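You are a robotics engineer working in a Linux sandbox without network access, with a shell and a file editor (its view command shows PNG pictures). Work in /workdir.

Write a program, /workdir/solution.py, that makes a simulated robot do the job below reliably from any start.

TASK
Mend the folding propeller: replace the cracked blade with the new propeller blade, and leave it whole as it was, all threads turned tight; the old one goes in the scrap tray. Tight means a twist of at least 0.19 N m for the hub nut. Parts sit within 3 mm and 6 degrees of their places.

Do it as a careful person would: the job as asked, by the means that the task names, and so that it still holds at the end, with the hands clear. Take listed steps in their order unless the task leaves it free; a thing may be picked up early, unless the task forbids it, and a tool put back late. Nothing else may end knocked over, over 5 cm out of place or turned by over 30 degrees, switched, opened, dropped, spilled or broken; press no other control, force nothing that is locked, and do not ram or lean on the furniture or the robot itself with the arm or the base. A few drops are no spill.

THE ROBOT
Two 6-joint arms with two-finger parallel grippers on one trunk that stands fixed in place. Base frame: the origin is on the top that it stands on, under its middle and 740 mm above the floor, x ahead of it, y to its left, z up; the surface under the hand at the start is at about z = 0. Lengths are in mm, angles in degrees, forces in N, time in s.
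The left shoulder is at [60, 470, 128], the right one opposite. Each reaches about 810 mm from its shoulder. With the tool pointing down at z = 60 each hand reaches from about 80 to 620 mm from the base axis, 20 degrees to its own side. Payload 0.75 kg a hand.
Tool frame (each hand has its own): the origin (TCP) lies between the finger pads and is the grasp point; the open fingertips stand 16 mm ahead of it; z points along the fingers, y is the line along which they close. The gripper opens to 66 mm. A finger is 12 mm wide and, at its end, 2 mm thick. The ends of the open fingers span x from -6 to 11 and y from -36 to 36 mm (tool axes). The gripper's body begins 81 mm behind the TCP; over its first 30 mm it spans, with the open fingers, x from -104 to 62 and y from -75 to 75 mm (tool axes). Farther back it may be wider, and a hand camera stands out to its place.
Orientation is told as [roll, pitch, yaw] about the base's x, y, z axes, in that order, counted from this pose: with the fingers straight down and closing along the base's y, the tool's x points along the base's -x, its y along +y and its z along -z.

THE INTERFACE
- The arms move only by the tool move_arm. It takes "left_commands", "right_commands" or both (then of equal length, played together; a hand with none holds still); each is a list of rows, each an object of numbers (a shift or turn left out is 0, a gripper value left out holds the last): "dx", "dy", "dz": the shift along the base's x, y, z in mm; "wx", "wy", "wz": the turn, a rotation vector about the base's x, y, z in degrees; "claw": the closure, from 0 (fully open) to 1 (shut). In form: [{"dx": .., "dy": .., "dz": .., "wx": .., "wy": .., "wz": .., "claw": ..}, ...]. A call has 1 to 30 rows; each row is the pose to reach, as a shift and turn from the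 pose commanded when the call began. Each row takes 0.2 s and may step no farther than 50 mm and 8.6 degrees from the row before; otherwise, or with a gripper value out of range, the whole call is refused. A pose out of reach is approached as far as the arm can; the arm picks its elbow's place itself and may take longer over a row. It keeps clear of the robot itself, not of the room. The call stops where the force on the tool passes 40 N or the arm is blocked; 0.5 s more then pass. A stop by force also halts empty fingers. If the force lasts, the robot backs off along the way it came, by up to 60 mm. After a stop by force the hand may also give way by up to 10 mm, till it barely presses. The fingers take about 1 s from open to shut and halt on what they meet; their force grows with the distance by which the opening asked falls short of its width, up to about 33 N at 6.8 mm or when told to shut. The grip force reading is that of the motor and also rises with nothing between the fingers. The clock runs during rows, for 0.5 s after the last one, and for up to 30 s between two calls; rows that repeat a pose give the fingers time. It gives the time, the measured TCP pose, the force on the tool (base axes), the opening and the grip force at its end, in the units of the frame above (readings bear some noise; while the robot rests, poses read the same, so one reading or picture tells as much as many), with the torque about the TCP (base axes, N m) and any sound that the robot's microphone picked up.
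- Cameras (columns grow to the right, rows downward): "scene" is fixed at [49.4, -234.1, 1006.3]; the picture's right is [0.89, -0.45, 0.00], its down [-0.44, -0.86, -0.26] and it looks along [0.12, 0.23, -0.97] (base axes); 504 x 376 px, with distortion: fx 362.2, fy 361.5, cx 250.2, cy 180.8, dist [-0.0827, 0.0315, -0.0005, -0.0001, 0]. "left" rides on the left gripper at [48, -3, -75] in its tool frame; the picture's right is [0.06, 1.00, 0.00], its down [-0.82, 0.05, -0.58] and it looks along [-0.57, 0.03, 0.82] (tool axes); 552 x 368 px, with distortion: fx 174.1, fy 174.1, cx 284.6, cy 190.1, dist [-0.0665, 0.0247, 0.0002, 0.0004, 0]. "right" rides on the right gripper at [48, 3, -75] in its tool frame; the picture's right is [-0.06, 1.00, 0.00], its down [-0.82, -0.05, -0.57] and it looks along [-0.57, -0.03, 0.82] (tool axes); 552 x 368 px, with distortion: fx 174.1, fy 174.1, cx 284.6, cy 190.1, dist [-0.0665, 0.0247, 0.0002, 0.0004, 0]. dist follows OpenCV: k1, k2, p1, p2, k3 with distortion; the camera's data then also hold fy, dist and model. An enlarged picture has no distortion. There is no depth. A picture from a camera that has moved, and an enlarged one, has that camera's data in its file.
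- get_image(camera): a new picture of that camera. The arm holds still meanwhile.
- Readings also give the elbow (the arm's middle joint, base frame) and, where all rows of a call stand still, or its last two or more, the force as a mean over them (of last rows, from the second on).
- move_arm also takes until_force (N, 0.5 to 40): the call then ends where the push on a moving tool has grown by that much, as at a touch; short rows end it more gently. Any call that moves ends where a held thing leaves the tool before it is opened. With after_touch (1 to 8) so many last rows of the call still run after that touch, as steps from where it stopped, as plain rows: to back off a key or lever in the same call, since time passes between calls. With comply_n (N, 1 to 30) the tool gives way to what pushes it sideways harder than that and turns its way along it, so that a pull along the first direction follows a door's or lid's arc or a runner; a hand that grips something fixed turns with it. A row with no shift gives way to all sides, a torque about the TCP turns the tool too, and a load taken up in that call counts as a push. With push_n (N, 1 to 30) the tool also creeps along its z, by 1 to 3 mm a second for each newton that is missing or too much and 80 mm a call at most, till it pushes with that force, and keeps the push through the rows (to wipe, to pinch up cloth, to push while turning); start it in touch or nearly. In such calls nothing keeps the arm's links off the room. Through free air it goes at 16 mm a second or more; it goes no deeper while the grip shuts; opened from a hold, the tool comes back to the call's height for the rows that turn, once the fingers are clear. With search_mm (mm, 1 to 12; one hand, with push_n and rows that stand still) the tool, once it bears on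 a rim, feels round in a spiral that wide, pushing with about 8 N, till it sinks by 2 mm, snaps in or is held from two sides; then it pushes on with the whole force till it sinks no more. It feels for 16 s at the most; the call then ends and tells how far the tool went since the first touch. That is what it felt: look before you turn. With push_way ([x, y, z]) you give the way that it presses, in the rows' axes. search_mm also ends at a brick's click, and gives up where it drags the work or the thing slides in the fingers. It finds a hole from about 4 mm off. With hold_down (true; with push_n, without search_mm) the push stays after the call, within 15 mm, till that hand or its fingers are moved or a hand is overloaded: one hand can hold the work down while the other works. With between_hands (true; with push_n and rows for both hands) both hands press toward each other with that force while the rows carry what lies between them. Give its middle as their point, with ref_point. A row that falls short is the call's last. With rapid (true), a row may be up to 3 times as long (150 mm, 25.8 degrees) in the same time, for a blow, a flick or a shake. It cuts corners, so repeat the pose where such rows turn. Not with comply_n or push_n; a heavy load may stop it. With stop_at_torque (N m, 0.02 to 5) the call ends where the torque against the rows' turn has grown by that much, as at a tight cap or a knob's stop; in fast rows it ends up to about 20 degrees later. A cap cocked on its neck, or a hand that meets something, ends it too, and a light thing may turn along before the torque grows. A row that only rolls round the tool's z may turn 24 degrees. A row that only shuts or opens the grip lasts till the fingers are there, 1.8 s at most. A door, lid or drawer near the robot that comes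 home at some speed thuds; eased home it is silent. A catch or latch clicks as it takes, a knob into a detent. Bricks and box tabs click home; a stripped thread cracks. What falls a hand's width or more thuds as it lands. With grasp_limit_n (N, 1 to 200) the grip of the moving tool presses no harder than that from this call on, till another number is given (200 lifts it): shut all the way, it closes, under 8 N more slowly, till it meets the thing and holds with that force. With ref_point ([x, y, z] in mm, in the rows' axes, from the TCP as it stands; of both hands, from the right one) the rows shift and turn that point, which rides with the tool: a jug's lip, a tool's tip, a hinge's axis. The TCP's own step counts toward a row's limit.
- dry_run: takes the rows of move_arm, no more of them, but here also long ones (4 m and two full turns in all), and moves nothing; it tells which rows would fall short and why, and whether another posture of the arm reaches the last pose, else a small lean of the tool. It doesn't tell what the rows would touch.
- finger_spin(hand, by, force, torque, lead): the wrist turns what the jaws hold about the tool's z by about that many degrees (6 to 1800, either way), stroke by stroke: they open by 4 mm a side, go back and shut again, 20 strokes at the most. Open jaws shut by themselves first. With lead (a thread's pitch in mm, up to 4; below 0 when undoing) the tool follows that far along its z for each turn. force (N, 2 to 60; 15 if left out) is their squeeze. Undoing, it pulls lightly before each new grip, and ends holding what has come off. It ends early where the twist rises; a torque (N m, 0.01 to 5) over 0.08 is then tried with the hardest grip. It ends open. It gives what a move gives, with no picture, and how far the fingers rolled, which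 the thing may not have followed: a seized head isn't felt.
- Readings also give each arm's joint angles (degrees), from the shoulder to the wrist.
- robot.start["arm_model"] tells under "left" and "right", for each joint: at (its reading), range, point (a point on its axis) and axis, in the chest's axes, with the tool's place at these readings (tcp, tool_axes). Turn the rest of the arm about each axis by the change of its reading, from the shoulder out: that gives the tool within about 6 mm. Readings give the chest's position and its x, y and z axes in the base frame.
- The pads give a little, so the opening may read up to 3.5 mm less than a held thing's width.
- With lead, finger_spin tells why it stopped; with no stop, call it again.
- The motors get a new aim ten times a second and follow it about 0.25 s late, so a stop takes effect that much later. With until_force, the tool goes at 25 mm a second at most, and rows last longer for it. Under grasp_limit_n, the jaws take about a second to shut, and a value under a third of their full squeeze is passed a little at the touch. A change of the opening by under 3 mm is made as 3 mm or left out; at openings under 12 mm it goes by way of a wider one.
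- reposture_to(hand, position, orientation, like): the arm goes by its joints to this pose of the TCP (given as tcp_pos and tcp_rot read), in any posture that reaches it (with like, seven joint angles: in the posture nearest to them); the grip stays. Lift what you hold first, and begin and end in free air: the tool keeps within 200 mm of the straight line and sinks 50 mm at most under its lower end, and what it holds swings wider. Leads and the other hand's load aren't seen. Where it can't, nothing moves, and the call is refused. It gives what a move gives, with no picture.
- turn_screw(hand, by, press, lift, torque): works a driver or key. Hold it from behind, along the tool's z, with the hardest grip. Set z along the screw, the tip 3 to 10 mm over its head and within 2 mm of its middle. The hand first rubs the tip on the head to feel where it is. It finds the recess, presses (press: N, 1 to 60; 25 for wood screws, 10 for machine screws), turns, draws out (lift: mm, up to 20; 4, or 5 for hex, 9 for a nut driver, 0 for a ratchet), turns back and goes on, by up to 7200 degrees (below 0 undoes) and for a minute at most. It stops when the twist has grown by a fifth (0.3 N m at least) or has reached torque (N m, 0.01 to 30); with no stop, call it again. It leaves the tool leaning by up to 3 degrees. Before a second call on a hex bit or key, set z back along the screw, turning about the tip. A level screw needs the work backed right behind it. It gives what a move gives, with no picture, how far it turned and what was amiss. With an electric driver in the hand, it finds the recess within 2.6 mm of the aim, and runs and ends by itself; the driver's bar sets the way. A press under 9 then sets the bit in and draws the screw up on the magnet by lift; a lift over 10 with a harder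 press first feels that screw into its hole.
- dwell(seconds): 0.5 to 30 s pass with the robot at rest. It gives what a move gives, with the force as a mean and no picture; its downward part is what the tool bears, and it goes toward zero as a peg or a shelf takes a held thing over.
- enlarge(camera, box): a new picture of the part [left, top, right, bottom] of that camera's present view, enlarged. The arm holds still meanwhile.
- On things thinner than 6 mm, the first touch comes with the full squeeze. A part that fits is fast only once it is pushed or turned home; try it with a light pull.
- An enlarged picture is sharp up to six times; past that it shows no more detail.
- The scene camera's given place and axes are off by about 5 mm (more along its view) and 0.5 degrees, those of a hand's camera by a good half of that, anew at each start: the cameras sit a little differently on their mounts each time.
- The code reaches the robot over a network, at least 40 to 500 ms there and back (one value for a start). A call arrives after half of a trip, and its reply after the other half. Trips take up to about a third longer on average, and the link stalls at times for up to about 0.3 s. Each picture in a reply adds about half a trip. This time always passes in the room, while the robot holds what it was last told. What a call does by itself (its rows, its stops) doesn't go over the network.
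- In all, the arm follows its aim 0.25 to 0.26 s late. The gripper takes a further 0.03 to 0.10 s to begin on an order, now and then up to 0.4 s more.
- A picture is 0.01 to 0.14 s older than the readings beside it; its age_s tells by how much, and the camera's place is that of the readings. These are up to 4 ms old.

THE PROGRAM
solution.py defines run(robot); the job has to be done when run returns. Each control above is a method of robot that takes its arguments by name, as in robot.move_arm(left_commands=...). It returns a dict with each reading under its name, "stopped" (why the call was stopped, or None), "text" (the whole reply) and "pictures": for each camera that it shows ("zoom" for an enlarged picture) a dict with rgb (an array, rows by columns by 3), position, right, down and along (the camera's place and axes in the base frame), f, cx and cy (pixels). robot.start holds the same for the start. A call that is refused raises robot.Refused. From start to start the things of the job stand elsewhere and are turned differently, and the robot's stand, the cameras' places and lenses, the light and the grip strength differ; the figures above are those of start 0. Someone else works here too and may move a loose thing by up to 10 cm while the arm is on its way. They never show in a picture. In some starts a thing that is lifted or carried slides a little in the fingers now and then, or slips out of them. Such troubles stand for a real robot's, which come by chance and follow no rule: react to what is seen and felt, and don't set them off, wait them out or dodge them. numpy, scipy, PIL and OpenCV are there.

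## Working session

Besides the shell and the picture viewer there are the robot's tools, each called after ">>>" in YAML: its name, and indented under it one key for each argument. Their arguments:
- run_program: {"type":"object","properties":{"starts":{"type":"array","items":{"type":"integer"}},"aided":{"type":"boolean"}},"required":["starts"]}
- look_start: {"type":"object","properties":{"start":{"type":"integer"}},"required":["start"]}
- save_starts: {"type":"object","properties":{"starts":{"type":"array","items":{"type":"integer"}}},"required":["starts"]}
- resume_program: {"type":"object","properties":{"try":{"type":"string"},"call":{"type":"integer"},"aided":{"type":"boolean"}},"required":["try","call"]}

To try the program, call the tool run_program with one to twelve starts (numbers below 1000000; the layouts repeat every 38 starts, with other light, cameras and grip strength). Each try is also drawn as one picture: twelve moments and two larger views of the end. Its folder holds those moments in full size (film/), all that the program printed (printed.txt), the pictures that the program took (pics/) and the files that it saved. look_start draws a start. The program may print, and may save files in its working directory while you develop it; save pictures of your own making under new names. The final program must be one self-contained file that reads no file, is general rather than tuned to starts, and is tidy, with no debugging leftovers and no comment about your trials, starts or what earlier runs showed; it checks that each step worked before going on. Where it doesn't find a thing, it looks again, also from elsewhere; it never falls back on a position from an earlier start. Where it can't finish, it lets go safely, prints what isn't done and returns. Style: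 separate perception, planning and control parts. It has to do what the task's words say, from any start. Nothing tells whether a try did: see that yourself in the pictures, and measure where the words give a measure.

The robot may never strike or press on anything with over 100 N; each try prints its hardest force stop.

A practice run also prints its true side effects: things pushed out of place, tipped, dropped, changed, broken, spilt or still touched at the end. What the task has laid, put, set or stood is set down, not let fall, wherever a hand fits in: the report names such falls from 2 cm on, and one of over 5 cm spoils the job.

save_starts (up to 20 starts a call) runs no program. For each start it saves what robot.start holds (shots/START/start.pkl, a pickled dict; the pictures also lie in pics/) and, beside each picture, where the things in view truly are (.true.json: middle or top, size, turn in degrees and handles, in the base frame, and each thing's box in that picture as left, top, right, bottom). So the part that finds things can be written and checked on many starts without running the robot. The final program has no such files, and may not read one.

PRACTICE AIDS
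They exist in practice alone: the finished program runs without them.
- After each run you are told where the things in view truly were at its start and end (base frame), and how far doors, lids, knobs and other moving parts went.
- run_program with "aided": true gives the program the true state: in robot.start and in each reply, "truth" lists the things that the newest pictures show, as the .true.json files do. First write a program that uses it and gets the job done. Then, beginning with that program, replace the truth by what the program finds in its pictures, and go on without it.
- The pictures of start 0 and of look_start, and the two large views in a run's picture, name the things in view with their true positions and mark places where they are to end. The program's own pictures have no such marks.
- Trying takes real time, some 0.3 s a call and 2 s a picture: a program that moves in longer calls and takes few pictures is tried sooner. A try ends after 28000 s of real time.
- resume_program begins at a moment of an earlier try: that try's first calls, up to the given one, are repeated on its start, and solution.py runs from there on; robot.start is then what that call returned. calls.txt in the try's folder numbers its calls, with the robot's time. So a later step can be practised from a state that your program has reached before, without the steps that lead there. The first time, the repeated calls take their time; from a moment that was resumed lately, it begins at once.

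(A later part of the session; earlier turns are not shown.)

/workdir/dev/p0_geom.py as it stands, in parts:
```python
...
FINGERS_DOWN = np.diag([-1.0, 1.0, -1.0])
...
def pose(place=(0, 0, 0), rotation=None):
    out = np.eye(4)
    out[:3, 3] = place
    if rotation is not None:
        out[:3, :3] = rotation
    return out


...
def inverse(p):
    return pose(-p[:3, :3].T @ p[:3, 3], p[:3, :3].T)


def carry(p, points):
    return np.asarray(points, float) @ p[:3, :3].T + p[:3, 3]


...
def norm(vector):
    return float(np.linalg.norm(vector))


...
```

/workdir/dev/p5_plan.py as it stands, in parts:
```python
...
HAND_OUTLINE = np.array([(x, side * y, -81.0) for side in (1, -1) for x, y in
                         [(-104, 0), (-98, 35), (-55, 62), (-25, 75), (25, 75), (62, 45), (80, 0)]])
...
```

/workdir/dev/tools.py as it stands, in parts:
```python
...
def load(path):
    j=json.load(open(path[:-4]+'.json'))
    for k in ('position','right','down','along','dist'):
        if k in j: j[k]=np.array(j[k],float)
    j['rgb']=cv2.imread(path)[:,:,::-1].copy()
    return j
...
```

```bash
cd /workdir; cat dev/p1_vision.py; head -30 runs/028_start20/log.txt; head -20 runs/028_start20/calls.txt
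```

```text
# ============================================================================
# Perception: pictures, colours, and fitting a shape's outline to a picture
# ============================================================================

TABLE_COLOUR = np.array([122.0, 152.0, 132.0])


def ramp(value, low, high):
    return np.clip((value - low) / (high - low), 0, 1)


def chroma(rgb):
    logs = np.log(rgb + 6.0)
    return logs[..., 0] - logs[..., 1], logs[..., 2] - logs[..., 1]


def colours(rgb):
    """How well each pixel matches each of the job's materials, from 0 to 1."""
    red, blue = chroma(rgb)
    light = rgb.max(-1)
    green = -red - blue
    bluish = ramp(blue - red, 0.45, 0.9) * ramp(blue, 0.05, 0.2)
    warm = ramp(-blue, 0.15, 0.3) * ramp(light, 60, 90)
    return {
        "table": ramp(green, 0.14, 0.24) * ramp(-red, 0.02, 0.1) * ramp(blue, 0.06, -0.02)
        * ramp(-blue, 0.5, 0.35) * ramp(light, 35, 55),
        "orange": warm * ramp(red, 0.28, 0.45) * ramp(red + blue, 0.55, 0.35),
        "wood": warm * ramp(red, 0.02, 0.1) * ramp(red, 0.45, 0.3) * ramp(-blue, 1.0, 0.75),
        "red": ramp(red, 0.45, 0.65) * ramp(red + blue, 0.35, 0.55) * ramp(light, 35, 55),
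        "blue": bluish,
        "pale": ramp(np.hypot(red, blue), 0.3, 0.17) * ramp(green, 0.24, 0.14) * ramp(light, 75, 105),
        "dark": ramp(light, 100, 75) * (1 - bluish),
        "light": ramp(light, 85, 110),
    }


def camera_gain(picture):
    """The gains that take a camera's cast and exposure out, by the table top: the greenest large area in view."""
    few = cv2.blur(np.asarray(picture["rgb"], np.float32), (4, 4))[::4, ::4].reshape(-1, 3)
    red, blue = chroma(few)
    green = np.where((np.abs(red - blue) < 0.6) & (few[:, 1] > 50), -red - blue, -1)
    return TABLE_COLOUR / np.median(few[np.abs(green - np.percentile(green, 92)) < 0.06], 0)


def balanced(rgb):
    """The picture with what is left of cast and shade taken out, where enough of the table top is in it."""
    rgb = rgb.astype(np.float32)
    few = rgb[::4, ::4].reshape(-1, 3)
    red, blue = chroma(few)
    top = (red < -0.1) & (red > -0.45) & (blue < -0.03) & (blue > -0.35) & (few[:, 1] > 70)
    if top.mean() < 0.03:
        return rgb
    gain = TABLE_COLOUR / np.median(few[top], 0)
    return rgb * (gain * np.clip(gain[1], 0.8, 1.4) / gain[1]).astype(np.float32)


class View:
    """One picture and its camera. 'camera' is the best known pose of that camera."""

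    def __init__(self, picture, gain):
        axes = np.column_stack([picture["right"], picture["down"], picture["along"]])
        self.camera = pose(picture["position"], Rotation.from_matrix(axes).as_matrix())
        self.focal = np.array([picture["f"], picture.get("fy", picture["f"])], float)
        self.centre = np.array([picture["cx"], picture["cy"]], float)
        self.dist = np.array(picture.get("dist", np.zeros(5)), float)
        self.image = cv2.GaussianBlur(balanced(np.asarray(picture["rgb"]) * gain), (0, 0), 0.6)
        self.size = np.array(self.image.shape[1::-1])
        self.hidden = np.zeros(self.image.shape[:2], np.uint8)

    def pixels(self, points):
        local = carry(inverse(self.camera), points)
        xy = local[..., :2] / np.maximum(local[..., 2:], 1.0)
        x, y = xy[..., 0], xy[..., 1]
        r2 = np.minimum(x * x + y * y, 4.0)
        k1, k2, p1, p2, k3 = self.dist
        radial = 1 + r2 * (k1 + r2 * (k2 + r2 * k3))
        bent = np.stack([x * radial + 2 * p1 * x * y + p2 * (r2 + 2 * x * x),
                         y * radial + p1 * (r2 + 2 * y * y) + 2 * p2 * x * y], -1)
        return bent * self.focal + self.centre

    def lookup(self, layer, pixels):
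        flat = np.clip(pixels.reshape(-1, pixels.shape[-2], 2), -9, 9999).astype(np.float32)
        found = cv2.remap(layer, flat, None, cv2.INTER_LINEAR, borderMode=cv2.BORDER_REPLICATE)
        return found.reshape(pixels.shape[:-1] + layer.shape[2:])

    def shows(self, pixels):
        inside = np.all((pixels > 1) & (pixels < self.size - 2), -1)
        return inside & (self.lookup(self.hidden, pixels) == 0)

    def hide(self, pixels, margin=0):
        """Marks the convex patch round these pixels as covered by something nearer."""
        patch = cv2.convexHull(np.clip(pixels, -9999, 9999).round().astype(np.int32))
        cv2.fillConvexPoly(self.hidden, patch, 255)
        if margin:
            cv2.polylines(self.hidden, [patch], True, 255, int(2 * margin) + 1)

    def within(self, frame):
        """This view with its camera told in another frame."""
        view = copy.copy(self)
        view.camera = inverse(frame) @ self.camera
        return view

    def without(self, points, margin=2.0):
        """This view with a convex body, and some millimetres round it, left out."""
        view = copy.copy(self)
        view.hidden = self.hidden.copy()
        view.hide(view.pixels(points), margin * view.scale(points.mean(0)))
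        return view

    def scale(self, point):
        """Pixels to a millimetre at this point."""
        return self.focal[0] / max(carry(inverse(self.camera), point)[2], 40.0)


def ring(radius, z, centre=(0, 0), count=40):
    angle = np.arange(count) * 2 * np.pi / count
    return np.c_[centre[0] + radius * np.cos(angle), centre[1] + radius * np.sin(angle), np.full(count, z)]


def lathe(profile, centre=(0, 0)):
    return np.vstack([ring(radius, z, centre) for radius, z in profile])


def slab(length, width, heights, corner=0.0):
    arc = np.linspace(0, np.pi / 2, 6 if corner else 1)
    return np.array([(sx * (length / 2 - corner) + corner * np.cos(t),
                      sy * (width / 2 - corner) + corner * np.sin(t), z)
                     for k, (sx, sy) in enumerate([(1, 1), (-1, 1), (-1, -1), (1, -1)])
                     for t in arc + k * np.pi / 2 for z in heights])


class Contour:
    """A line that parts one material (on its inner side) from others."""

    def __init__(self, vertices, inside, outside, step, keep=None, weight=1.0):
        self.vertices = np.asarray(vertices, float)
        self.inside, self.outside = inside.split(), outside.split()
        self.step, self.keep, self.weight = step, keep, weight
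        self.place = pose()

    def at(self, place, weight=1.0):
        moved = copy.copy(self)
        moved.place, moved.weight = place @ self.place, self.weight * weight
        return moved

    def line(self, eye):
        return self.vertices

    def outline(self, eye):
        """Evenly spread points of the line as seen from eye, and its direction at each."""
        line = self.line(carry(inverse(self.place), eye))
        legs = np.diff(line, axis=0)
        ends = np.r_[0, np.cumsum(np.linalg.norm(legs, axis=1))]
        marks = np.arange(self.step / 2, ends[-1], self.step)
        leg = np.searchsorted(ends, marks, "right") - 1
        ways = unit(legs)[leg]
        points = line[leg] + ways * (marks - ends[leg])[:, None]
        kept = self.keep(points) if self.keep else slice(None)
        return carry(self.place, points[kept]), ways[kept] @ self.place[:3, :3].T


class Solid(Contour):
    """The silhouette of a convex body."""

    def line(self, eye):
        rays = unit(self.vertices - eye)
        ahead = unit(rays.mean(0))
        for _ in range(40):
            widest = rays[np.argmin(rays @ ahead)]
            if widest @ ahead > 0.2:
                break
            ahead = unit(ahead + 0.2 * widest)
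        side = unit(np.cross(ahead, X if abs(ahead[0]) < 0.8 else Y))
        flat = np.c_[rays @ side, rays @ np.cross(ahead, side)] / np.maximum(rays @ ahead, 0.01)[:, None]
        loop = cv2.convexHull((flat * 1000).astype(np.float32), returnPoints=False)[:, 0]
        return self.vertices[np.r_[loop, loop[0]]]


class Loft(Contour):
    """The silhouette of a long body, given as cross-sections along its x."""

    def line(self, eye):
        rays, (dy, dz) = self.vertices - eye, -eye[1:]
        angle = np.arctan2(dy * rays[..., 2] - dz * rays[..., 1], dy * rays[..., 1] + dz * rays[..., 2])
        k = np.arange(len(rays))
        return np.vstack([self.vertices[k, angle.argmax(1)], self.vertices[k, angle.argmin(1)][::-1]])


def find_edges(view, contour, place, reach):
    """Looks across a contour, up to reach pixels to either side, for its change of material.

    Gives the contour's points in view, the pixels of the edges found, their normals and their weights."""
    points, ways = contour.outline(carry(inverse(place), view.camera[:3, 3]))
    at = view.pixels(carry(place, points))
    seen = view.shows(at) if len(at) else []
    if not np.any(seen):
        return np.zeros((0, 3)), np.zeros((0, 2)), np.zeros((0, 2)), np.zeros(0)
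    points, at = points[seen], at[seen]
    way = unit(view.pixels(carry(place, points + 0.1 * ways[seen])) - at)
    normal = np.c_[way[:, 1], -way[:, 0]]
    steps = np.arange(-2 * round(reach) - 8, 2 * round(reach) + 9) / 2
    spots = at[:, None] + steps[None, :, None] * normal[:, None]
    rgb = sum(view.lookup(view.image, spots + k * way[:, None]) for k in (-0.8, 0, 0.8)) / 3
    kinds, shown = colours(rgb), view.shows(spots)
    inner = np.max([kinds[k] for k in contour.inside], 0) * shown
    outer = np.max([kinds[k] for k in contour.outside], 0) * shown * (1 - inner)
    slope = np.linalg.norm(np.gradient(rgb, axis=1), axis=-1)
    middle = np.arange(8, len(steps) - 8)
    fits = (inner[:, middle - 3] + inner[:, middle - 5]) * (outer[:, middle + 3] + outer[:, middle + 5]) / 4
    best = (fits * slope[:, middle] * np.exp(-0.5 * (steps[middle] / reach) ** 2)).argmax(1)
    window = middle[best][:, None] + np.arange(-3, 4)
    peak = np.take_along_axis(slope, window, 1)
    sharp = peak[:, 3] / np.maximum(peak.max(1), 1e-6)
    weight = ramp(fits[np.arange(len(at)), best], 0.25, 0.6) * ramp(peak[:, 3], 1.5, 4) * ramp(sharp, 0.5, 0.8)
    peak = np.maximum(peak - 0.5 * peak.max(1, keepdims=True), 0) + 1e-9
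    offset = (peak * steps[window]).sum(1) / peak.sum(1)
    return points, at + offset[:, None] * normal, normal, weight


Fit = namedtuple("Fit", "pose support count doubt")


def fit(views, shape, guess, spread, reach=6.0, start=None):
    """The pose near guess at which the shape's contours lie on the edges in the views.

    spread: how far the guess may be off, in three shifts and three turns. reach: how far to look, in mm.
    The result also tells the share and number of points that met an edge, and the doubt left in the pose."""
    spread = np.asarray(spread, float)
    step = np.zeros(6) if start is None else gap(start, guess)
    for stage in (1.0, 0.7, 0.45, 0.25, 0.1, 0.0, 0.0):
        place, edges = stepped(guess, step), []
        for view in views:
            width = float(np.clip(reach * stage * view.scale(place[:3, 3]), 2.0, 30.0))
            found = [find_edges(view, contour, place, width) for contour in shape]
            trust = np.concatenate([np.full(len(f[0]), c.weight) for c, f in zip(shape, found)])
            noise = max(0.3 + view.focal[0] / 3000, width / 6)
            edges.append((view, noise, trust, *map(np.concatenate, zip(*found))))
        weight = np.concatenate([e[-1] for e in edges])
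        trust = np.concatenate([e[2] for e in edges])

        def misses(trial):
            moved = stepped(guess, trial)
            return np.concatenate([((view.pixels(carry(moved, points)) - spots) * normals).sum(1) / noise
                                   for view, noise, _, points, spots, normals, _ in edges])

        for _ in range(4):
            miss = misses(step)
            slopes = np.array([(misses(step + 0.01 * axis) - miss) / 0.01 for axis in np.eye(6)]).T
            share = 0.25 * weight * trust / (1 + miss ** 2)
            stiffness = slopes.T @ (slopes * share[:, None]) + np.diag(spread ** -2.0)
            step = step - np.linalg.solve(stiffness, slopes.T @ (share * miss) + step / spread ** 2)
    met = int(np.sum((weight > 0.3) & (np.abs(misses(step)) < 2.5)))
    return Fit(stepped(guess, step), met / max(len(weight), 1), met, np.sqrt(np.diag(np.linalg.inv(stiffness))))


def top_view(view, z, middle, radius, cell):
    """The colours on the level z round a point as maps (rows along x), and the cells' places."""
    offsets = np.arange(-round(radius / cell), round(radius / cell) + 1) * cell
    xs, ys = np.meshgrid(middle[0] + offsets, middle[1] + offsets, indexing="ij")
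    points = np.stack([xs, ys, np.full_like(xs, z)], -1)
    spots = view.pixels(points)
    local = carry(inverse(view.camera), points)
    shown = view.shows(spots) & (local[..., 2] > 0.45 * np.linalg.norm(local, axis=-1))
    maps = {k: v * shown for k, v in colours(view.lookup(view.image, spots)).items()}
    return {**maps, "shown": shown}, points


def stencils(outlines, yaws, half, cell):
    """A footprint drawn on a map's grid, once for each yaw."""
    for yaw in yaws:
        inside = np.zeros((2 * half + 1,) * 2, np.uint8)
        for outline in outlines:
            corners = carry(flat_pose((0, 0, 0), yaw), outline)[:, 1::-1] / cell + half
            cv2.fillPoly(inside, [np.round(corners * 16).astype(np.int32)], 1, shift=4)
        yield inside


def search(view, material, ground, outlines, z, middle, radius, yaws, cell=2.5, allowed=None):
    """The three best level poses, with their scores, at which a footprint is of a material and has ground round it.

    A part of the footprint may be out of view or behind something dark, such as an arm. allowed(points) tells
    where the thing can be."""
    half = int(max(np.linalg.norm(o[:, :2], axis=1).max() for o in outlines) / cell) + 6
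    maps, points = top_view(view, z, middle, radius + half * cell, cell)
    paint, floor = (np.max([maps[k] for k in kinds.split()], 0) for kinds in (material, ground))
    clear = np.max([maps["shown"] - maps["dark"], paint, floor], 0)

    def share(layer, patch):
        patch = (patch / patch.sum()).astype(np.float32)
        met, seen = (cv2.matchTemplate(m.astype(np.float32), patch, cv2.TM_CCORR) for m in (layer, clear))
        return met / (0.3 + 0.7 * np.maximum(seen, 0.4))

    scores = np.array([share(paint, inside) * share(floor, cv2.dilate(inside, disc(5)) - cv2.dilate(inside, disc(2)))
                       for inside in stencils(outlines, yaws, half, cell)])
    if allowed:
        scores *= allowed(points[half:-half, half:-half])
    found = []
    for _ in range(3):
        k, row, column = np.unravel_index(scores.argmax(), scores.shape)
        found.append((float(scores[k, row, column]), flat_pose(points[row + half, column + half], yaws[k])))
        near = max(half // 3, 4)
        scores[:, max(row - near, 0):row + near + 1, max(column - near, 0):column + near + 1] = -1
    return found


def disc(radius):
    return cv2.getStructuringElement(cv2.MORPH_ELLIPSE, (2 * radius + 1,) * 2)
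#0 drops 20 [('spinner', 1, 'lift', 1), ('clamp bar', 2, 'carry', 0.5)]
#0 ===== look the propeller over 0.00
#6 STOPPED move_arm stopped in row 21 (right hand): the arm was blocked; the commanded pose is now the measured one
#7 TROUBLE the right arm did not get there: stopped in row 21 (right hand): the arm was blocked; the commanded pose is now the measured one 13.70
#7    truth propeller blade [187.0, 342.0, 28.0] 17.00 0
#7    truth propeller blade [215.0, 153.0, 49.0] 90.00 0
#7    truth clamp bar [215.0, 50.0, 57.0] -90.00 0
#7    truth spinner [215.0, 50.0, 85.0] -90.00 0
#7    truth cracked blade [215.0, -53.0, 49.0] -90.00 0
#7    truth leaflet [468.0, 44.0, 133.0] -104.00 0
#7    truth blade rest [185.0, 342.0, 12.0] -73.00 0
#7    truth parts bin [550.0, 390.0, 30.0] -90.00 0
#7    truth parts bin [550.0, 560.0, 30.0] -90.00 0
#7    truth field case [570.0, -380.0, 38.0] -90.00 0
#7    truth scrap tray [219.0, -286.0, 14.0] -105.00 0
#15 TROUBLE the right arm did not get there: out of reach 21.70
#15    truth propeller blade [187.0, 342.0, 28.0] 17.00 0
#15    truth propeller blade [215.0, 153.0, 49.0] 90.00 0
#15    truth clamp bar [215.0, 50.0, 57.0] -90.00 0
#15    truth spinner [215.0, 50.0, 85.0] -90.00 0
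#15    truth cracked blade [215.0, -53.0, 49.0] -90.00 0
#15    truth leaflet [468.0, 44.0, 133.0] -104.00 0
#15    truth blade rest [185.0, 342.0, 12.0] -73.00 0
#15    truth parts bin [550.0, 390.0, 30.0] -90.00 0
#15    truth parts bin [550.0, 560.0, 30.0] -90.00 0
#15    truth field case [570.0, -380.0, 38.0] -90.00 0
#15    truth scrap tray [219.0, -286.0, 14.0] -105.00 0
#22 STOPPED move_arm stopped in row 18 (right hand): the arm was blocked; the commanded pose is now the measured one
#23 TROUBLE the right arm did not get there: stopped in row 18 (right hand): the arm was blocked; the commanded pose is now the measured one 33.80
#23    truth propeller blade [187.0, 342.0, 28.0] 17.00 0
1 0.9 s reposture_to
2 1.8 s move_arm
3 2.7 s reposture_to
4 3.6 s move_arm
5 6.9 s move_arm
6 12.4 s move_arm
7 13.7 s reposture_to
8 14.6 s reposture_to
9 15.5 s reposture_to
10 16.4 s reposture_to
11 17.3 s move_arm
12 18.5 s reposture_to
13 19.4 s move_arm
14 20.5 s move_arm
15 21.7 s reposture_to
16 22.6 s reposture_to
17 23.8 s reposture_to
18 24.7 s reposture_to
19 25.6 s move_arm
20 26.7 s reposture_to
```

```bash
cd /workdir; python3 - <<'E'
import pickle
R=pickle.load(open('runs/028_start20/rec.pkl','rb'))
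import numpy as np
for i,(n,k,r) in enumerate(R[:14]):
    print(i,n,{a:(b if not isinstance(b,list) or len(b)<8 and not isinstance(b[0],dict) else len(b)) for a,b in k.items()})
    print('   ',r.get('right_joint angles'),r.get('right_tcp_pos'),r.get('right_tcp_rot'),r.get('stopped'))
    print('   ',' | '.join(l for l in r['text'].split('\n') if not l.startswith(('left','right','chest','time')))[:400])
print(R[0][2]['arm_model']['right'])
E
```

```text
0 start {}
    [55.5, 48.0, 0.0, 11.0, 0.1, 122.5, 55.3] [351.7, -46.0, 239.4] [-1.2, 0.9, 0.1] None
    
1 reposture_to {'hand': 'left', 'position': [350.05999546966564, 228.77809323592513, 258.04082854751925], 'orientation': [-0.7548970312416547, -0.6569874838934103, -0.09871259086806279], 'like': [39.7, 4.2, 0.0, 80.9, 0.1, 95.4, 39.6]}
    [55.5, 48.5, 0.0, 10.5, 0.0, 122.8, 55.3] [352.2, -45.8, 237.1] [-1.5, 1.0, 0.1] None
    
2 move_arm {'left_commands': 1}
    [55.5, 48.5, 0.0, 10.6, 0.0, 122.8, 55.3] [352.2, -45.8, 237.0] [-1.5, 1.0, 0.1] None
    
3 reposture_to {'hand': 'right', 'position': [350.7116140315463, -47.35390217357722, 248.21519841037704], 'orientation': [-0.3295751212321515, 0.1808578518134764, 0.15829545539898693], 'like': [55.5, 48.5, 0.0, 10.6, 0.0, 122.8, 55.3]}
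    [55.5, 50.4, 0.0, 6.2, 0.0, 124.8, 55.3] [351.6, -45.9, 238.5] [-1.2, 0.8, 0.1] None
    
4 move_arm {'right_commands': 1}
    [55.5, 50.1, 0.0, 8.6, 0.1, 123.8, 55.3] [352.3, -44.5, 231.5] [-1.9, 1.4, 0.1] None
    
5 move_arm {'left_commands': 13}
    [55.5, 50.3, 0.0, 8.0, 0.2, 124.0, 55.3] [352.3, -44.6, 231.6] [-1.9, 1.4, 0.1] None
    
6 move_arm {'right_commands': 21}
    [41.9, 49.1, 0.0, 1.5, 0.7, 126.8, 42.2] [435.9, -130.2, 269.8] [2.1, -1.6, 0.0] stopped in row 21 (right hand): the arm was blocked; the commanded pose is now the measured one
    stops so far: 1 | stopped in row 21 (right hand): the arm was blocked; the commanded pose is now the measured one
7 reposture_to {'hand': 'right', 'position': [434.0411497751948, -131.86973965170012, 281.39635023655734], 'orientation': [3.103532850141485, -2.715705834091367, -0.03778947824999044], 'like': [41.9, 49.1, 0.0, 1.5, 0.7, 126.8, 42.2]}
    [41.9, 48.4, 0.0, 4.6, 0.7, 125.3, 42.2] [438.2, -128.4, 263.4] [1.5, -0.9, 0.0] None
    stops so far: 1
8 reposture_to {'hand': 'left', 'position': [324.54882028364284, 472.3865592211377, 279.39388534239725], 'orientation': [0.21626467495065235, -1.8999236237732184, -0.20032036353035346], 'like': [-0.3, -17.3, 0.0, 99.7, -0.2, 97.2, -0.6]}
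    [41.9, 48.4, 0.0, 4.4, 0.7, 125.3, 42.2] [438.0, -128.7, 264.0] [1.6, -1.0, 0.0] None
    stops so far: 1
9 reposture_to {'hand': 'right', 'position': [436.2025279824049, -130.3121261624972, 275.61064892389544], 'orientation': [2.6024623738995247, -2.116830145749954, -0.027267776407336415], 'like': [41.9, 48.4, 0.0, 4.4, 0.7, 125.3, 42.2]}
    [41.9, 48.3, 0.0, 3.5, 0.7, 125.7, 42.2] [437.0, -129.5, 269.1] [2.1, -1.5, 0.0] None
    stops so far: 1
10 reposture_to {'hand': 'left', 'position': [324.5435293514141, 472.2883209019569, 279.5961180406854], 'orientation': [0.21588772139555854, -1.999915302264088, -0.20033376419917465], 'like': [-0.3, -17.4, 0.0, 99.7, -0.2, 97.3, -0.6]}
    [41.9, 48.3, 0.0, 3.4, 0.7, 125.7, 42.2] [437.0, -129.6, 269.5] [2.2, -1.6, 0.0] None
    stops so far: 1
11 move_arm {'left_commands': 1}
    [41.9, 48.3, 0.0, 3.3, 0.7, 125.7, 42.2] [437.0, -129.6, 269.5] [2.2, -1.6, 0.0] None
    stops so far: 1
12 reposture_to {'hand': 'right', 'position': [435.12680111339216, -131.27892009918133, 281.1079059286898], 'orientation': [3.2023905400120807, -2.7169024356818436, -0.03775778058488116], 'like': [41.9, 48.3, 0.0, 3.3, 0.7, 125.7, 42.2]}
    [41.9, 47.8, 0.0, 3.8, 0.6, 125.4, 42.2] [437.1, -130.0, 272.7] [2.4, -2.0, -0.1] None
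    stops so far: 1
13 move_arm {'right_commands': 1}
    [41.9, 47.8, 0.0, 3.6, 0.6, 125.6, 42.2] [436.8, -130.3, 273.2] [2.4, -2.0, -0.1] None
    stops so far: 1
{'at': [55.45, 48.0, 0.0, 11.0, 0.07, 122.53, 55.32], 'range': [[-175.0, 175.0], [-104.0, 70.0], [0.0, 0.0], [2.0, 178.0], [-175.0, 175.0], [-105.0, 126.0], [-175.0, 175.0]], 'point': [[60.0, -470.0, -48.0], [60.0, -470.0, 0.0], [60.0, -470.0, 0.0], [209.0, -253.6, 156.5], [306.2, -112.3, 259.5], [354.8, -41.7, 311.0], [353.2, -44.0, 206.3]], 'axis': [[0.0, 0.0, 1.0], [-0.8237, 0.5671, 0.0], [0.0, 0.0, 0.0], [-0.8237, 0.5671, 0.0], [0.4861, 0.706, 0.515], [-0.824, 0.5666, 0.001], [-0.016, -0.0214, -0.9996]], 'slides': [False, False, False, False, False, False, False], 'tcp': [351.7, -46.0, 111.4], 'tool_axes': [[-0.9999, -0.002, 0.0152], [-0.0024, 0.9998, -0.0214], [-0.0152, -0.0214, -0.9997]]}
```

```bash
cd /workdir; grep -v "truth" runs/028_start25/log.txt | awk '/DROP.*new blade/{f=1} f' | cut -c1-220 | head -50; python3 - <<'E'
import pickle
R=pickle.load(open('runs/028_start25/rec.pkl','rb'))
for i,(n,k,r) in enumerate(R):
    if 'out of reach' in r['text']:
        print(i,n,r.get('right_joint angles'),r.get('right_tcp_pos'),r.get('right_tcp_rot'),r.get('stopped'))
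        print('   ',' | '.join(l for l in r['text'].split('\n') if not l.startswith(('left','right','chest','time')))[:600])
E
```

```text
#233 DROP ('new blade', 1, 'carry', 0.9) [205.72  16.71 114.55   0.02   0.55 -81.09]
#236 TROUBLE the held thing left the tool 416.10
#243 find new blade [0.77, 0.75, 0.67, 0.65, 0.52, 0.52, 0.41, 0.38, 0.28]
#243    fit [ 58.25 -13.65   1.66  -0.07  -0.53 -50.7 ] 0.53 0.71 148
#243    fit [ 153.74 -125.51   -1.43   -0.07    0.37  134.54] 0.38 0.54 112
#243    fit [ 62.86 -12.61   7.8    0.6    0.57 -51.83] 0.83 0.66 137
#243    fit [ 153.75 -125.57   -1.46   -0.06    0.35  134.52] 0.36 0.54 112
#243    fit [ 58.38 -13.61   1.81  -0.09  -0.49 -50.74] 0.50 0.71 146
#243    fit [ 62.38 -12.7    7.18   0.64   0.64 -51.8 ] 0.91 0.66 138
#243    fit [ 53.59 -15.12  -4.1  -11.91  -1.38 -49.82] 11.98 0.77 158
#243    fit [ 155.16 -122.2     3.12  -13.17   -6.65  128.99] 14.72 0.49 103
#243    fit [ 57.4  -13.9    0.48  -1.04  -1.35 -50.16] 1.71 0.71 146
#243    fit [ 156.96 -117.61    9.72  -17.7    -9.86  126.72] 20.18 0.51 107
#243    fit [ 153.46 -126.1    -2.33   -7.04   -4.62  130.62] 8.41 0.49 101
#243    fit [ 53.61 -15.12  -4.06 -11.93  -1.39 -49.8 ] 12.01 0.78 160
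#243    fit [ 150.49 -132.58   -7.41   -2.83  -15.19  121.77] 15.45 0.51 105
#243    fit [ 57.47 -13.88   0.57  -0.88  -1.39 -50.13] 1.64 0.71 146
#243 grip new blade right [  17.24    0.     17.93    0.    -15.   -180.  ] [ 53.61 -15.12  -4.06 -11.93  -1.39 -49.8 ] 13.61
#247 find new blade [0.63, 0.62, 0.49, 0.48, 0.44, 0.38, 0.35, 0.34, 0.27]
#247    fit [ 55.63 -10.61   2.82  -0.32  -1.74 -50.67] 1.77 0.93 166
#247    fit [ 148.04 -123.81    5.31    0.05    0.21  129.19] 0.22 0.48 51
#247    fit [ 56.5  -11.39   4.45  -0.16  -1.35 -50.82] 1.35 0.92 165
#247    fit [ 164.23 -141.83   23.18    0.03    0.39  129.22] 0.39 0.44 36
#247    fit [ 148.08 -123.81    5.27    0.04    0.2   129.21] 0.21 0.48 51
#247    fit [ 55.63 -10.6    2.82  -0.32  -1.73 -50.67] 1.76 0.93 166
#247    fit [ 168.98 -144.24   26.66    0.05    0.03  130.23] 0.06 0.43 34
#247    fit [ 56.49 -11.38   4.43  -0.15  -1.34 -50.83] 1.34 0.92 165
#247    fit [ 54.85  -9.99   1.32  -1.44  -3.51 -50.5 ] 3.79 0.99 178
#247    fit [ 146.76 -120.88   11.63    0.42    4.89  129.82] 4.91 0.48 53
#247    fit [ 54.98 -10.1    1.56  -1.42  -3.38 -50.52] 3.66 0.98 177
#247    fit [ 159.24 -134.29   33.49   -0.99    9.68  130.  ] 9.73 0.46 41
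#247    fit [ 146.83 -121.04   11.63    0.13    4.82  129.79] 4.82 0.48 53
#247    fit [ 54.85  -9.99   1.32  -1.43  -3.51 -50.5 ] 3.79 0.99 178
#247    fit [ 159.66 -133.96   33.6    -1.32    9.71  130.32] 9.79 0.47 42
#247    fit [ 54.99 -10.11   1.57  -1.4   -3.38 -50.52] 3.65 0.98 177
#251 close new blade [ 54.52  -9.98   2.64  -0.33  -2.85 -50.66] [-0.33  0.01  1.32  1.21 -0.44 -0.1 ] 0.85 252 [0.14 0.16 0.25 0.5  0.48 0.08]
#253 TROUBLE the right arm did not get there: out of reach 451.40
#262 find new blade [0.88, 0.87, 0.76, 0.73, 0.63, 0.63, 0.46, 0.45, 0.43]
#262    fit [ 61.13 -15.39   5.54  -0.82   0.37 -50.89] 0.90 0.94 232
#262    fit [ 152.08 -130.63    2.61   -0.16   -0.88  127.79] 0.90 0.49 127
#262    fit [ 61.25 -15.14   8.75  -0.73   1.51 -50.95] 1.68 0.94 245
#262    fit [ 158.58 -130.66   14.57   -0.26    0.83  130.36] 0.87 0.43 92
#262    fit [ 152.12 -130.68    2.59   -0.16   -0.89  127.79] 0.90 0.49 127
#262    fit [ 61.13 -15.38   5.54  -0.82   0.37 -50.89] 0.90 0.94 232
#262    fit [ 159.06 -130.91   14.55   -0.22    0.82  130.53] 0.85 0.42 90
#262    fit [ 61.25 -15.13   8.76  -0.74   1.52 -50.95] 1.68 0.94 245
#262    fit [ 60.95 -15.31   6.6   -4.12   0.85 -50.79] 4.20 0.95 248
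#262    fit [ 153.28 -130.92   -0.51  -10.77  -13.26  127.12] 17.02 0.57 148
#262    fit [ 60.95 -15.27   6.98  -4.27   0.99 -50.79] 4.38 0.94 246
#262    fit [ 156.27 -126.45   25.1    -4.88   14.94  132.31] 15.70 0.47 95
252 move_arm [85.6, 17.4, 0.0, 103.5, 9.3, 53.8, -49.4] [66.4, -46.0, 45.0] [1.5, -9.3, 129.7] None
    
269 move_arm [89.8, 23.7, 0.0, 91.1, -1.8, 70.9, -39.0] [67.3, -42.4, 54.0] [2.3, 5.5, 129.6] None
    
286 move_arm [89.8, 23.4, 0.0, 91.4, -1.9, 70.1, -39.4] [67.6, -41.2, 54.8] [1.8, 4.9, 130.0] None
    
306 move_arm [90.4, 24.7, 0.0, 91.2, -3.3, 69.2, -37.8] [67.3, -37.8, 45.9] [0.8, 5.8, 129.5] None
    
```

```bash
cd /workdir; grep -v "truth \(prop\|spin\|crack\|leaf\|blade\|parts\|field\|scrap\|hub\)" runs/028_start30/log.txt | awk '/take the clamp bar/{f=1} f' | cut -c1-220 | tail -60;  python3 - <<'E'
import pickle
R=pickle.load(open('runs/028_start30/rec.pkl','rb'))
for i,(n,k,r) in enumerate(R):
    if 'out of reach' in r['text']:
        print(i,n,r.get('right_joint angles'),r.get('right_tcp_pos'),r.get('right_tcp_rot'),r.get('left_joint angles'),r.get('left_tcp_pos'),r.get('left_tcp_rot'),r.get('stopped'))
        print('   ',' | '.join(l for l in r['text'].split('\n') if not l.startswith(('left','right','chest','time')))[:600])
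E
```

```text
#200    fit [326.68 -25.1  -17.01 -15.06 -26.35 167.16] 30.08 0.88 114
#200    truth clamp bar [321.0, -16.0, 12.0] 6.00 90
#200 grip clamp bar right [ 3.  0. 18.  0.  0.  0.] [327.92 -11.8    3.37  20.6  -17.35  17.51] 23.35
#204 find clamp bar [0.52, 0.38, 0.37, 0.34, 0.31, 0.24, 0.24, 0.22, 0.17]
#204    fit [329.2  -18.85   9.94  -0.01  -0.56   5.35] 0.56 0.44 90
#204    fit [331.23 -16.54   4.83   1.76  -6.22   3.15] 6.46 0.47 96
#204    truth clamp bar [321.0, -16.0, 12.0] 6.00 90
#204 grip clamp bar left [ 3.  0. 18.  0.  0.  0.] [ 331.23  -16.54    4.83   -1.76    6.22 -176.85] 16.38
#209 find clamp bar [0.4, 0.3, 0.29, 0.28, 0.24, 0.22, 0.21, 0.21, 0.14]
#209    fit [330.37  -4.38   5.58   0.11 -11.54   5.12] 11.54 0.45 92
#209    truth clamp bar [321.0, -16.0, 12.0] 6.00 90
#213 close clamp bar [ 326.99   -5.43   12.23    3.56    3.92 -174.1 ] [-3.38 -1.05  6.65 -4.35  7.23  0.28] 0.43 158 [0.32 0.71 2.3  4.08 3.7  0.68]
#217 shut on clamp bar left [ 322.34   -5.03   28.77    3.94    3.67 -174.33] F [6.6, -10.1, 0.0] T [0.23, 0.23, 0.04] w 8.40 g 32.70 t 351.90
#217 TROUBLE the clamp bar is not in the fingers 351.90
#217    truth clamp bar [321.0, -10.0, 12.0] 5.00 94
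#217    truth copper link [-70.0, -200.0, 8.0] -90.00 0
#224 find clamp bar [0.44, 0.36, 0.31, 0.31, 0.29, 0.29, 0.25, 0.25, 0.21]
#224    fit [326.07   0.42  15.05   0.04  -0.07   5.7 ] 0.08 0.41 83
#224    fit [326.26  -1.39   9.83  -4.09  -3.58   6.55] 5.43 0.44 90
#224    fit [326.32  -0.4   13.07  -2.99  -9.54   8.08] 10.00 0.44 90
#224    truth clamp bar [321.0, -11.0, 12.0] 5.00 90
#224 grip clamp bar left [ 3.  0. 18.  0.  0.  0.] [ 326.26   -1.39    9.83    4.09    3.58 -173.45] 15.00
#227 find clamp bar [0.4, 0.31, 0.29, 0.28, 0.24, 0.23, 0.22, 0.19, 0.17]
#227    fit [328.07   0.53  15.79   0.06  -0.37   5.3 ] 0.37 0.37 76
#227    fit [327.67  -2.91   2.77  -9.38  -3.61   5.79] 10.05 0.43 88
#227    fit [328.53   0.31  16.01  -2.25  -6.94   6.36] 7.30 0.44 82
#227    truth clamp bar [321.0, -11.0, 12.0] 5.00 90
#231 close clamp bar [ 326.56   -2.52    8.6    11.91   -2.66 -175.34] [-1.11  0.4   5.84 -3.09  6.01 -1.15] 0.44 162 [0.48 0.92 2.09 4.07 3.65 0.91]
#235 shut on clamp bar left [ 325.39    0.42   26.37   12.55   -2.35 -175.43] F [3.1, -4.2, 0.7] T [0.0, 0.06, 0.01] w 8.10 g 33.10 t 383.30
#235 TROUBLE the clamp bar is not in the fingers 383.30
#235    truth clamp bar [321.0, -7.0, 13.0] 5.00 102
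#235    truth copper link [-70.0, -200.0, 8.0] -90.00 0
#242 find clamp bar [0.44, 0.36, 0.31, 0.31, 0.29, 0.29, 0.26, 0.24, 0.2]
#242    fit [326.4   -0.64   8.48  -0.05  -0.06   5.79] 0.08 0.45 91
#242    fit [325.59   1.09  15.2    0.04  -0.07   5.68] 0.08 0.41 83
#242    fit [326.52  -0.77   9.34  -3.42  -3.71   6.72] 5.04 0.44 90
#242    fit [326.52   0.11  12.19  -2.42  -9.33   8.19] 9.64 0.48 97
#242    truth clamp bar [321.0, -10.0, 12.0] 5.00 90
#242 grip clamp bar left [ 3.  0. 18.  0.  0.  0.] [ 326.52    0.11   12.19    2.42    9.33 -171.81] 15.00
#245 find clamp bar [0.4, 0.3, 0.29, 0.28, 0.23, 0.23, 0.22, 0.19, 0.18]
#245    truth clamp bar [321.0, -10.0, 12.0] 5.00 90
#245 TROUBLE the clamp bar is not where it was 405.40
#245    truth clamp bar [321.0, -10.0, 12.0] 5.00 90
#245    truth copper link [-70.0, -200.0, 8.0] -90.00 0
#251 find clamp bar [0.46, 0.38, 0.33, 0.33, 0.3, 0.29, 0.27, 0.26, 0.22]
#251    fit [326.    -0.54   8.87  -0.06  -0.07   5.37] 0.09 0.45 92
#251    fit [325.48   1.2   14.96   0.04  -0.09   5.38] 0.09 0.42 85
#251    fit [326.07  -0.63   9.94  -3.89  -4.04   6.49] 5.61 0.45 92
#251    fit [326.04   0.35  12.72  -2.37  -8.94   7.92] 9.24 0.48 97
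#251    truth clamp bar [321.0, -10.0, 12.0] 5.00 90
#251 grip clamp bar left [ 3.  0. 18.  0.  0.  0.] [ 326.04    0.35   12.72    2.37    8.94 -172.08] 15.00
#254 find clamp bar [0.4, 0.31, 0.29, 0.28, 0.24, 0.23, 0.23, 0.22, 0.15]
#254    fit [329.46 -13.9   20.52  -0.05  -0.3    5.38] 0.31 0.43 87
#254    fit [329.07 -14.37  15.21  -2.81  -8.31   6.11] 8.77 0.45 92
#254    truth clamp bar [321.0, -10.0, 12.0] 5.00 90
#258 close clamp bar [ 328.49  -13.48   14.43   -1.86    8.03 -174.74] [-0.58  0.89 -0.78  4.58  0.73 -0.19] 0.44 177 [0.15 0.06 2.26 1.18 3.82 0.16]
#264 shut on clamp bar left [ 323.15  -14.1    28.99   -1.63    7.75 -174.69] F [9.3, -21.4, 3.4] T [0.28, 0.26, 0.05] w 8.40 g 33.20 t 433.10
#264 TROUBLE the clamp bar is not in the fingers 433.10
#264    truth clamp bar [322.0, -17.0, 12.0] 5.00 89
#264    truth copper link [-70.0, -200.0, 8.0] -90.00 0
82 move_arm [-0.9, -18.0, 0.0, 100.2, 2.5, 97.9, 1.9] [321.1, -465.3, 272.9] [2.5, 0.1, -2.5] [89.0, 16.5, 0.0, 108.5, -0.2, 55.9, 42.6] [67.2, 85.5, 26.5] [0.8, 0.5, -46.5] None
    
```

```bash
cd /workdir; python3 - <<'E'
import pickle,glob
for d in sorted(glob.glob('runs/02[2-8]_start*')):
  try: R=pickle.load(open(d+'/rec.pkl','rb'))
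  except Exception as e: continue
  for i,(n,k,r) in enumerate(R):
    if 'out of reach' in r['text']:
        print(d,i,[l for l in r['text'].split('\n') if 'out of reach' in l])
        s='left' if 'left_commands' in k else 'right'
        print('    ',r.get(s+'_joint angles'),r.get(s+'_tcp_pos'),r.get(s+'_tcp_rot'))
E
```

```text
runs/027_start22 451 ["right hand out of reach, approached as far as the arm can: row 3 (row 3: the arm would meet the robot's body; short by 3.0 mm and 7.0 degrees)"]
     [97.7, 0.3, 0.0, 106.8, -2.1, 64.8, -33.7] [16.1, -96.4, 142.0] [-6.2, -5.7, 132.4]
runs/028_start20 14 ['right hand out of reach, approached as far as the arm can: row 2 (row 2: joint 3, 5 at its end (1 is at the shoulder); short by 27.0 mm and 1.0 degrees)']
     [41.9, 47.8, 0.0, 3.6, 0.6, 125.6, 42.2] [436.7, -130.3, 273.3] [2.4, -2.0, -0.1]
runs/028_start20 30 ['right hand out of reach, approached as far as the arm can: row 2 (row 2: joint 3, 5 at its end (1 is at the shoulder); short by 27.0 mm and 1.0 degrees)']
     [29.9, 46.8, 0.0, 2.4, 1.6, 126.0, 30.6] [494.3, -215.5, 286.9] [3.5, -3.6, 0.1]
runs/028_start20 42 ['right hand out of reach, approached as far as the arm can: row 2 (row 2: joint 3, 5 at its end (1 is at the shoulder); short by 27.0 mm and 1.0 degrees)']
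     [21.6, 44.5, 0.0, 1.9, 2.7, 126.5, 23.1] [517.0, -280.7, 309.0] [4.6, -5.8, 0.0]
runs/028_start20 46 ['right hand out of reach, approached as far as the arm can: row 1 (row 1: joint 3, 5 at its end (1 is at the shoulder); short by 5.0 mm and 3.0 degrees)']
     [21.6, 43.1, 0.0, 3.3, 2.7, 125.6, 23.1] [516.0, -281.2, 315.7] [5.0, -6.7, -0.1]
runs/028_start20 50 ['right hand out of reach, approached as far as the arm can: row 2 (row 2: joint 3, 5 at its end (1 is at the shoulder); short by 27.0 mm and 2.0 degrees)']
     [21.6, 41.9, 0.0, 4.6, 2.7, 124.9, 23.1] [514.9, -281.8, 320.6] [5.2, -7.2, -0.2]
runs/028_start25 252 ["right hand out of reach, approached as far as the arm can: row 1 (row 1: the arm would meet the robot's body; short by 10.0 mm and 1.0 degrees)"]
     [85.6, 17.4, 0.0, 103.5, 9.3, 53.8, -49.4] [66.4, -46.0, 45.0] [1.5, -9.3, 129.7]
runs/028_start25 269 ["right hand out of reach, approached as far as the arm can: row 4 (row 4: the arm would meet the robot's body; short by 3.0 mm and 0.0 degrees)"]
     [89.8, 23.7, 0.0, 91.1, -1.8, 70.9, -39.0] [67.3, -42.4, 54.0] [2.3, 5.5, 129.6]
runs/028_start25 286 ["right hand out of reach, approached as far as the arm can: row 4 (row 4: the arm would meet the robot's body; short by 3.0 mm and 0.0 degrees)"]
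     [89.8, 23.4, 0.0, 91.4, -1.9, 70.1, -39.4] [67.6, -41.2, 54.8] [1.8, 4.9, 130.0]
runs/028_start25 306 ["right hand out of reach, approached as far as the arm can: row 2 (row 2: the arm would meet the robot's body; short by 6.0 mm and 2.0 degrees)"]
     [90.4, 24.7, 0.0, 91.2, -3.3, 69.2, -37.8] [67.3, -37.8, 45.9] [0.8, 5.8, 129.5]
runs/028_start30 82 ["left hand out of reach, approached as far as the arm can: row 3 (row 3: the arm would meet the robot's body; short by 3.0 mm and 0.0 degrees)"]
     [89.0, 16.5, 0.0, 108.5, -0.2, 55.9, 42.6] [67.2, 85.5, 26.5] [0.8, 0.5, -46.5]
```

```bash
cd /workdir; cat > /tmp/a.py <<'E'
import sys; sys.path.insert(0,'/workdir/dev')
import numpy as np
src=''.join(open(f'/workdir/dev/{f}').read() for f in ['p0_geom.py','p1_vision.py','p2_shapes.py','p3_find.py','p4_arm.py','p5_plan.py'])
exec(src)
for p,r in [((66.4,-46,45),(1.5,-9.3,129.7)),((67.3,-42.4,54),(2.3,5.5,129.6)),((67.6,-41.2,54.8),(1.8,4.9,130)),((67.3,-37.8,45.9),(.8,5.8,129.5)),((67.2,85.5,26.5),(.8,.5,-46.5)),((16.1,-96.4,142),(-6.2,-5.7,132.4))]:
    T=pose(p,Rotation.from_euler('xyz',r,degrees=True).as_matrix()@FINGERS_DOWN)
    o=carry(T,HAND_OUTLINE)
    print(np.linalg.norm(o[:,:2],axis=1).min().round(), [carry(inverse(T),(0,0,z)).round() for z in (p[2]+81,p[2]+140)])
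E
python3 /tmp/a.py; grep -n "grip spinner\|parking\|TROUBLE\|DROP" runs/028_start30/log.txt | head; cat dev/ed.py
```

```text
13.0 [array([-90.,  23., -67.]), array([ -99.,   25., -125.])]
31.0 [array([-67.,  28., -87.]), array([ -62.,   31., -145.])]
30.0 [array([-68.,  28., -86.]), array([ -63.,   30., -145.])]
34.0 [array([-63.,  29., -87.]), array([ -57.,   30., -146.])]
33.0 [array([ -15., -106.,  -83.]), array([ -15., -106., -142.])]
28.0 [array([-90., -61., -66.]), array([ -96.,  -67., -125.])]
17:#22 grip spinner left [ 2.5  0.  26.   0.   0.   0. ] [170.62   3.82  62.     0.     0.   -89.95] 15.00
27:#37 parking spinner [ 90.    80.     0.     0.     0.   -89.94] [260.55  83.9 ] 6.02
28:#38 DROP ('spinner', 1, 'carry', 0.25) [199.01  28.63 108.29   0.25   0.13 -89.86]
29:#41 TROUBLE the held thing left the tool 57.30
68:#47 grip spinner left [-11.42   0.    15.7   -0.    63.88 180.  ] [306.86  11.53  28.31  -0.   -66.24  15.44] 34.14
86:#61 parking spinner [-90.    80.     7.32   0.    24.   -45.  ] [80.55 83.75] 63.49
100:#72 grip spinner left [ 2.5  0.  26.   0.   0.   0. ] [ 70.06  87.47  -1.24  -0.45  -0.26 -44.95] 20.46
112:#83 TROUBLE the left arm did not get there: out of reach 125.00
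134:#90 grip spinner left [ 2.5  0.  26.   0.   0.   0. ] [ 69.71  87.67  -0.55  -0.51  -0.59 -44.95] 20.64
149:#110 parking spinner [ 90.    80.     0.     0.     0.   -89.62] [260.55  83.9 ] 15.92
def sub(f,a,b):
    f='/workdir/dev/'+f; s=open(f).read(); assert s.count(a)==1,(f,a,s.count(a)); open(f,'w').write(s.replace(a,b))
def between(f,a,b,new):
    f='/workdir/dev/'+f; s=open(f).read(); assert s.count(a)==1,(a,s.count(a)); i=s.index(a); j=s.index(b,i+1) if b else len(s); open(f,'w').write(s[:i]+new+s[j:])
```

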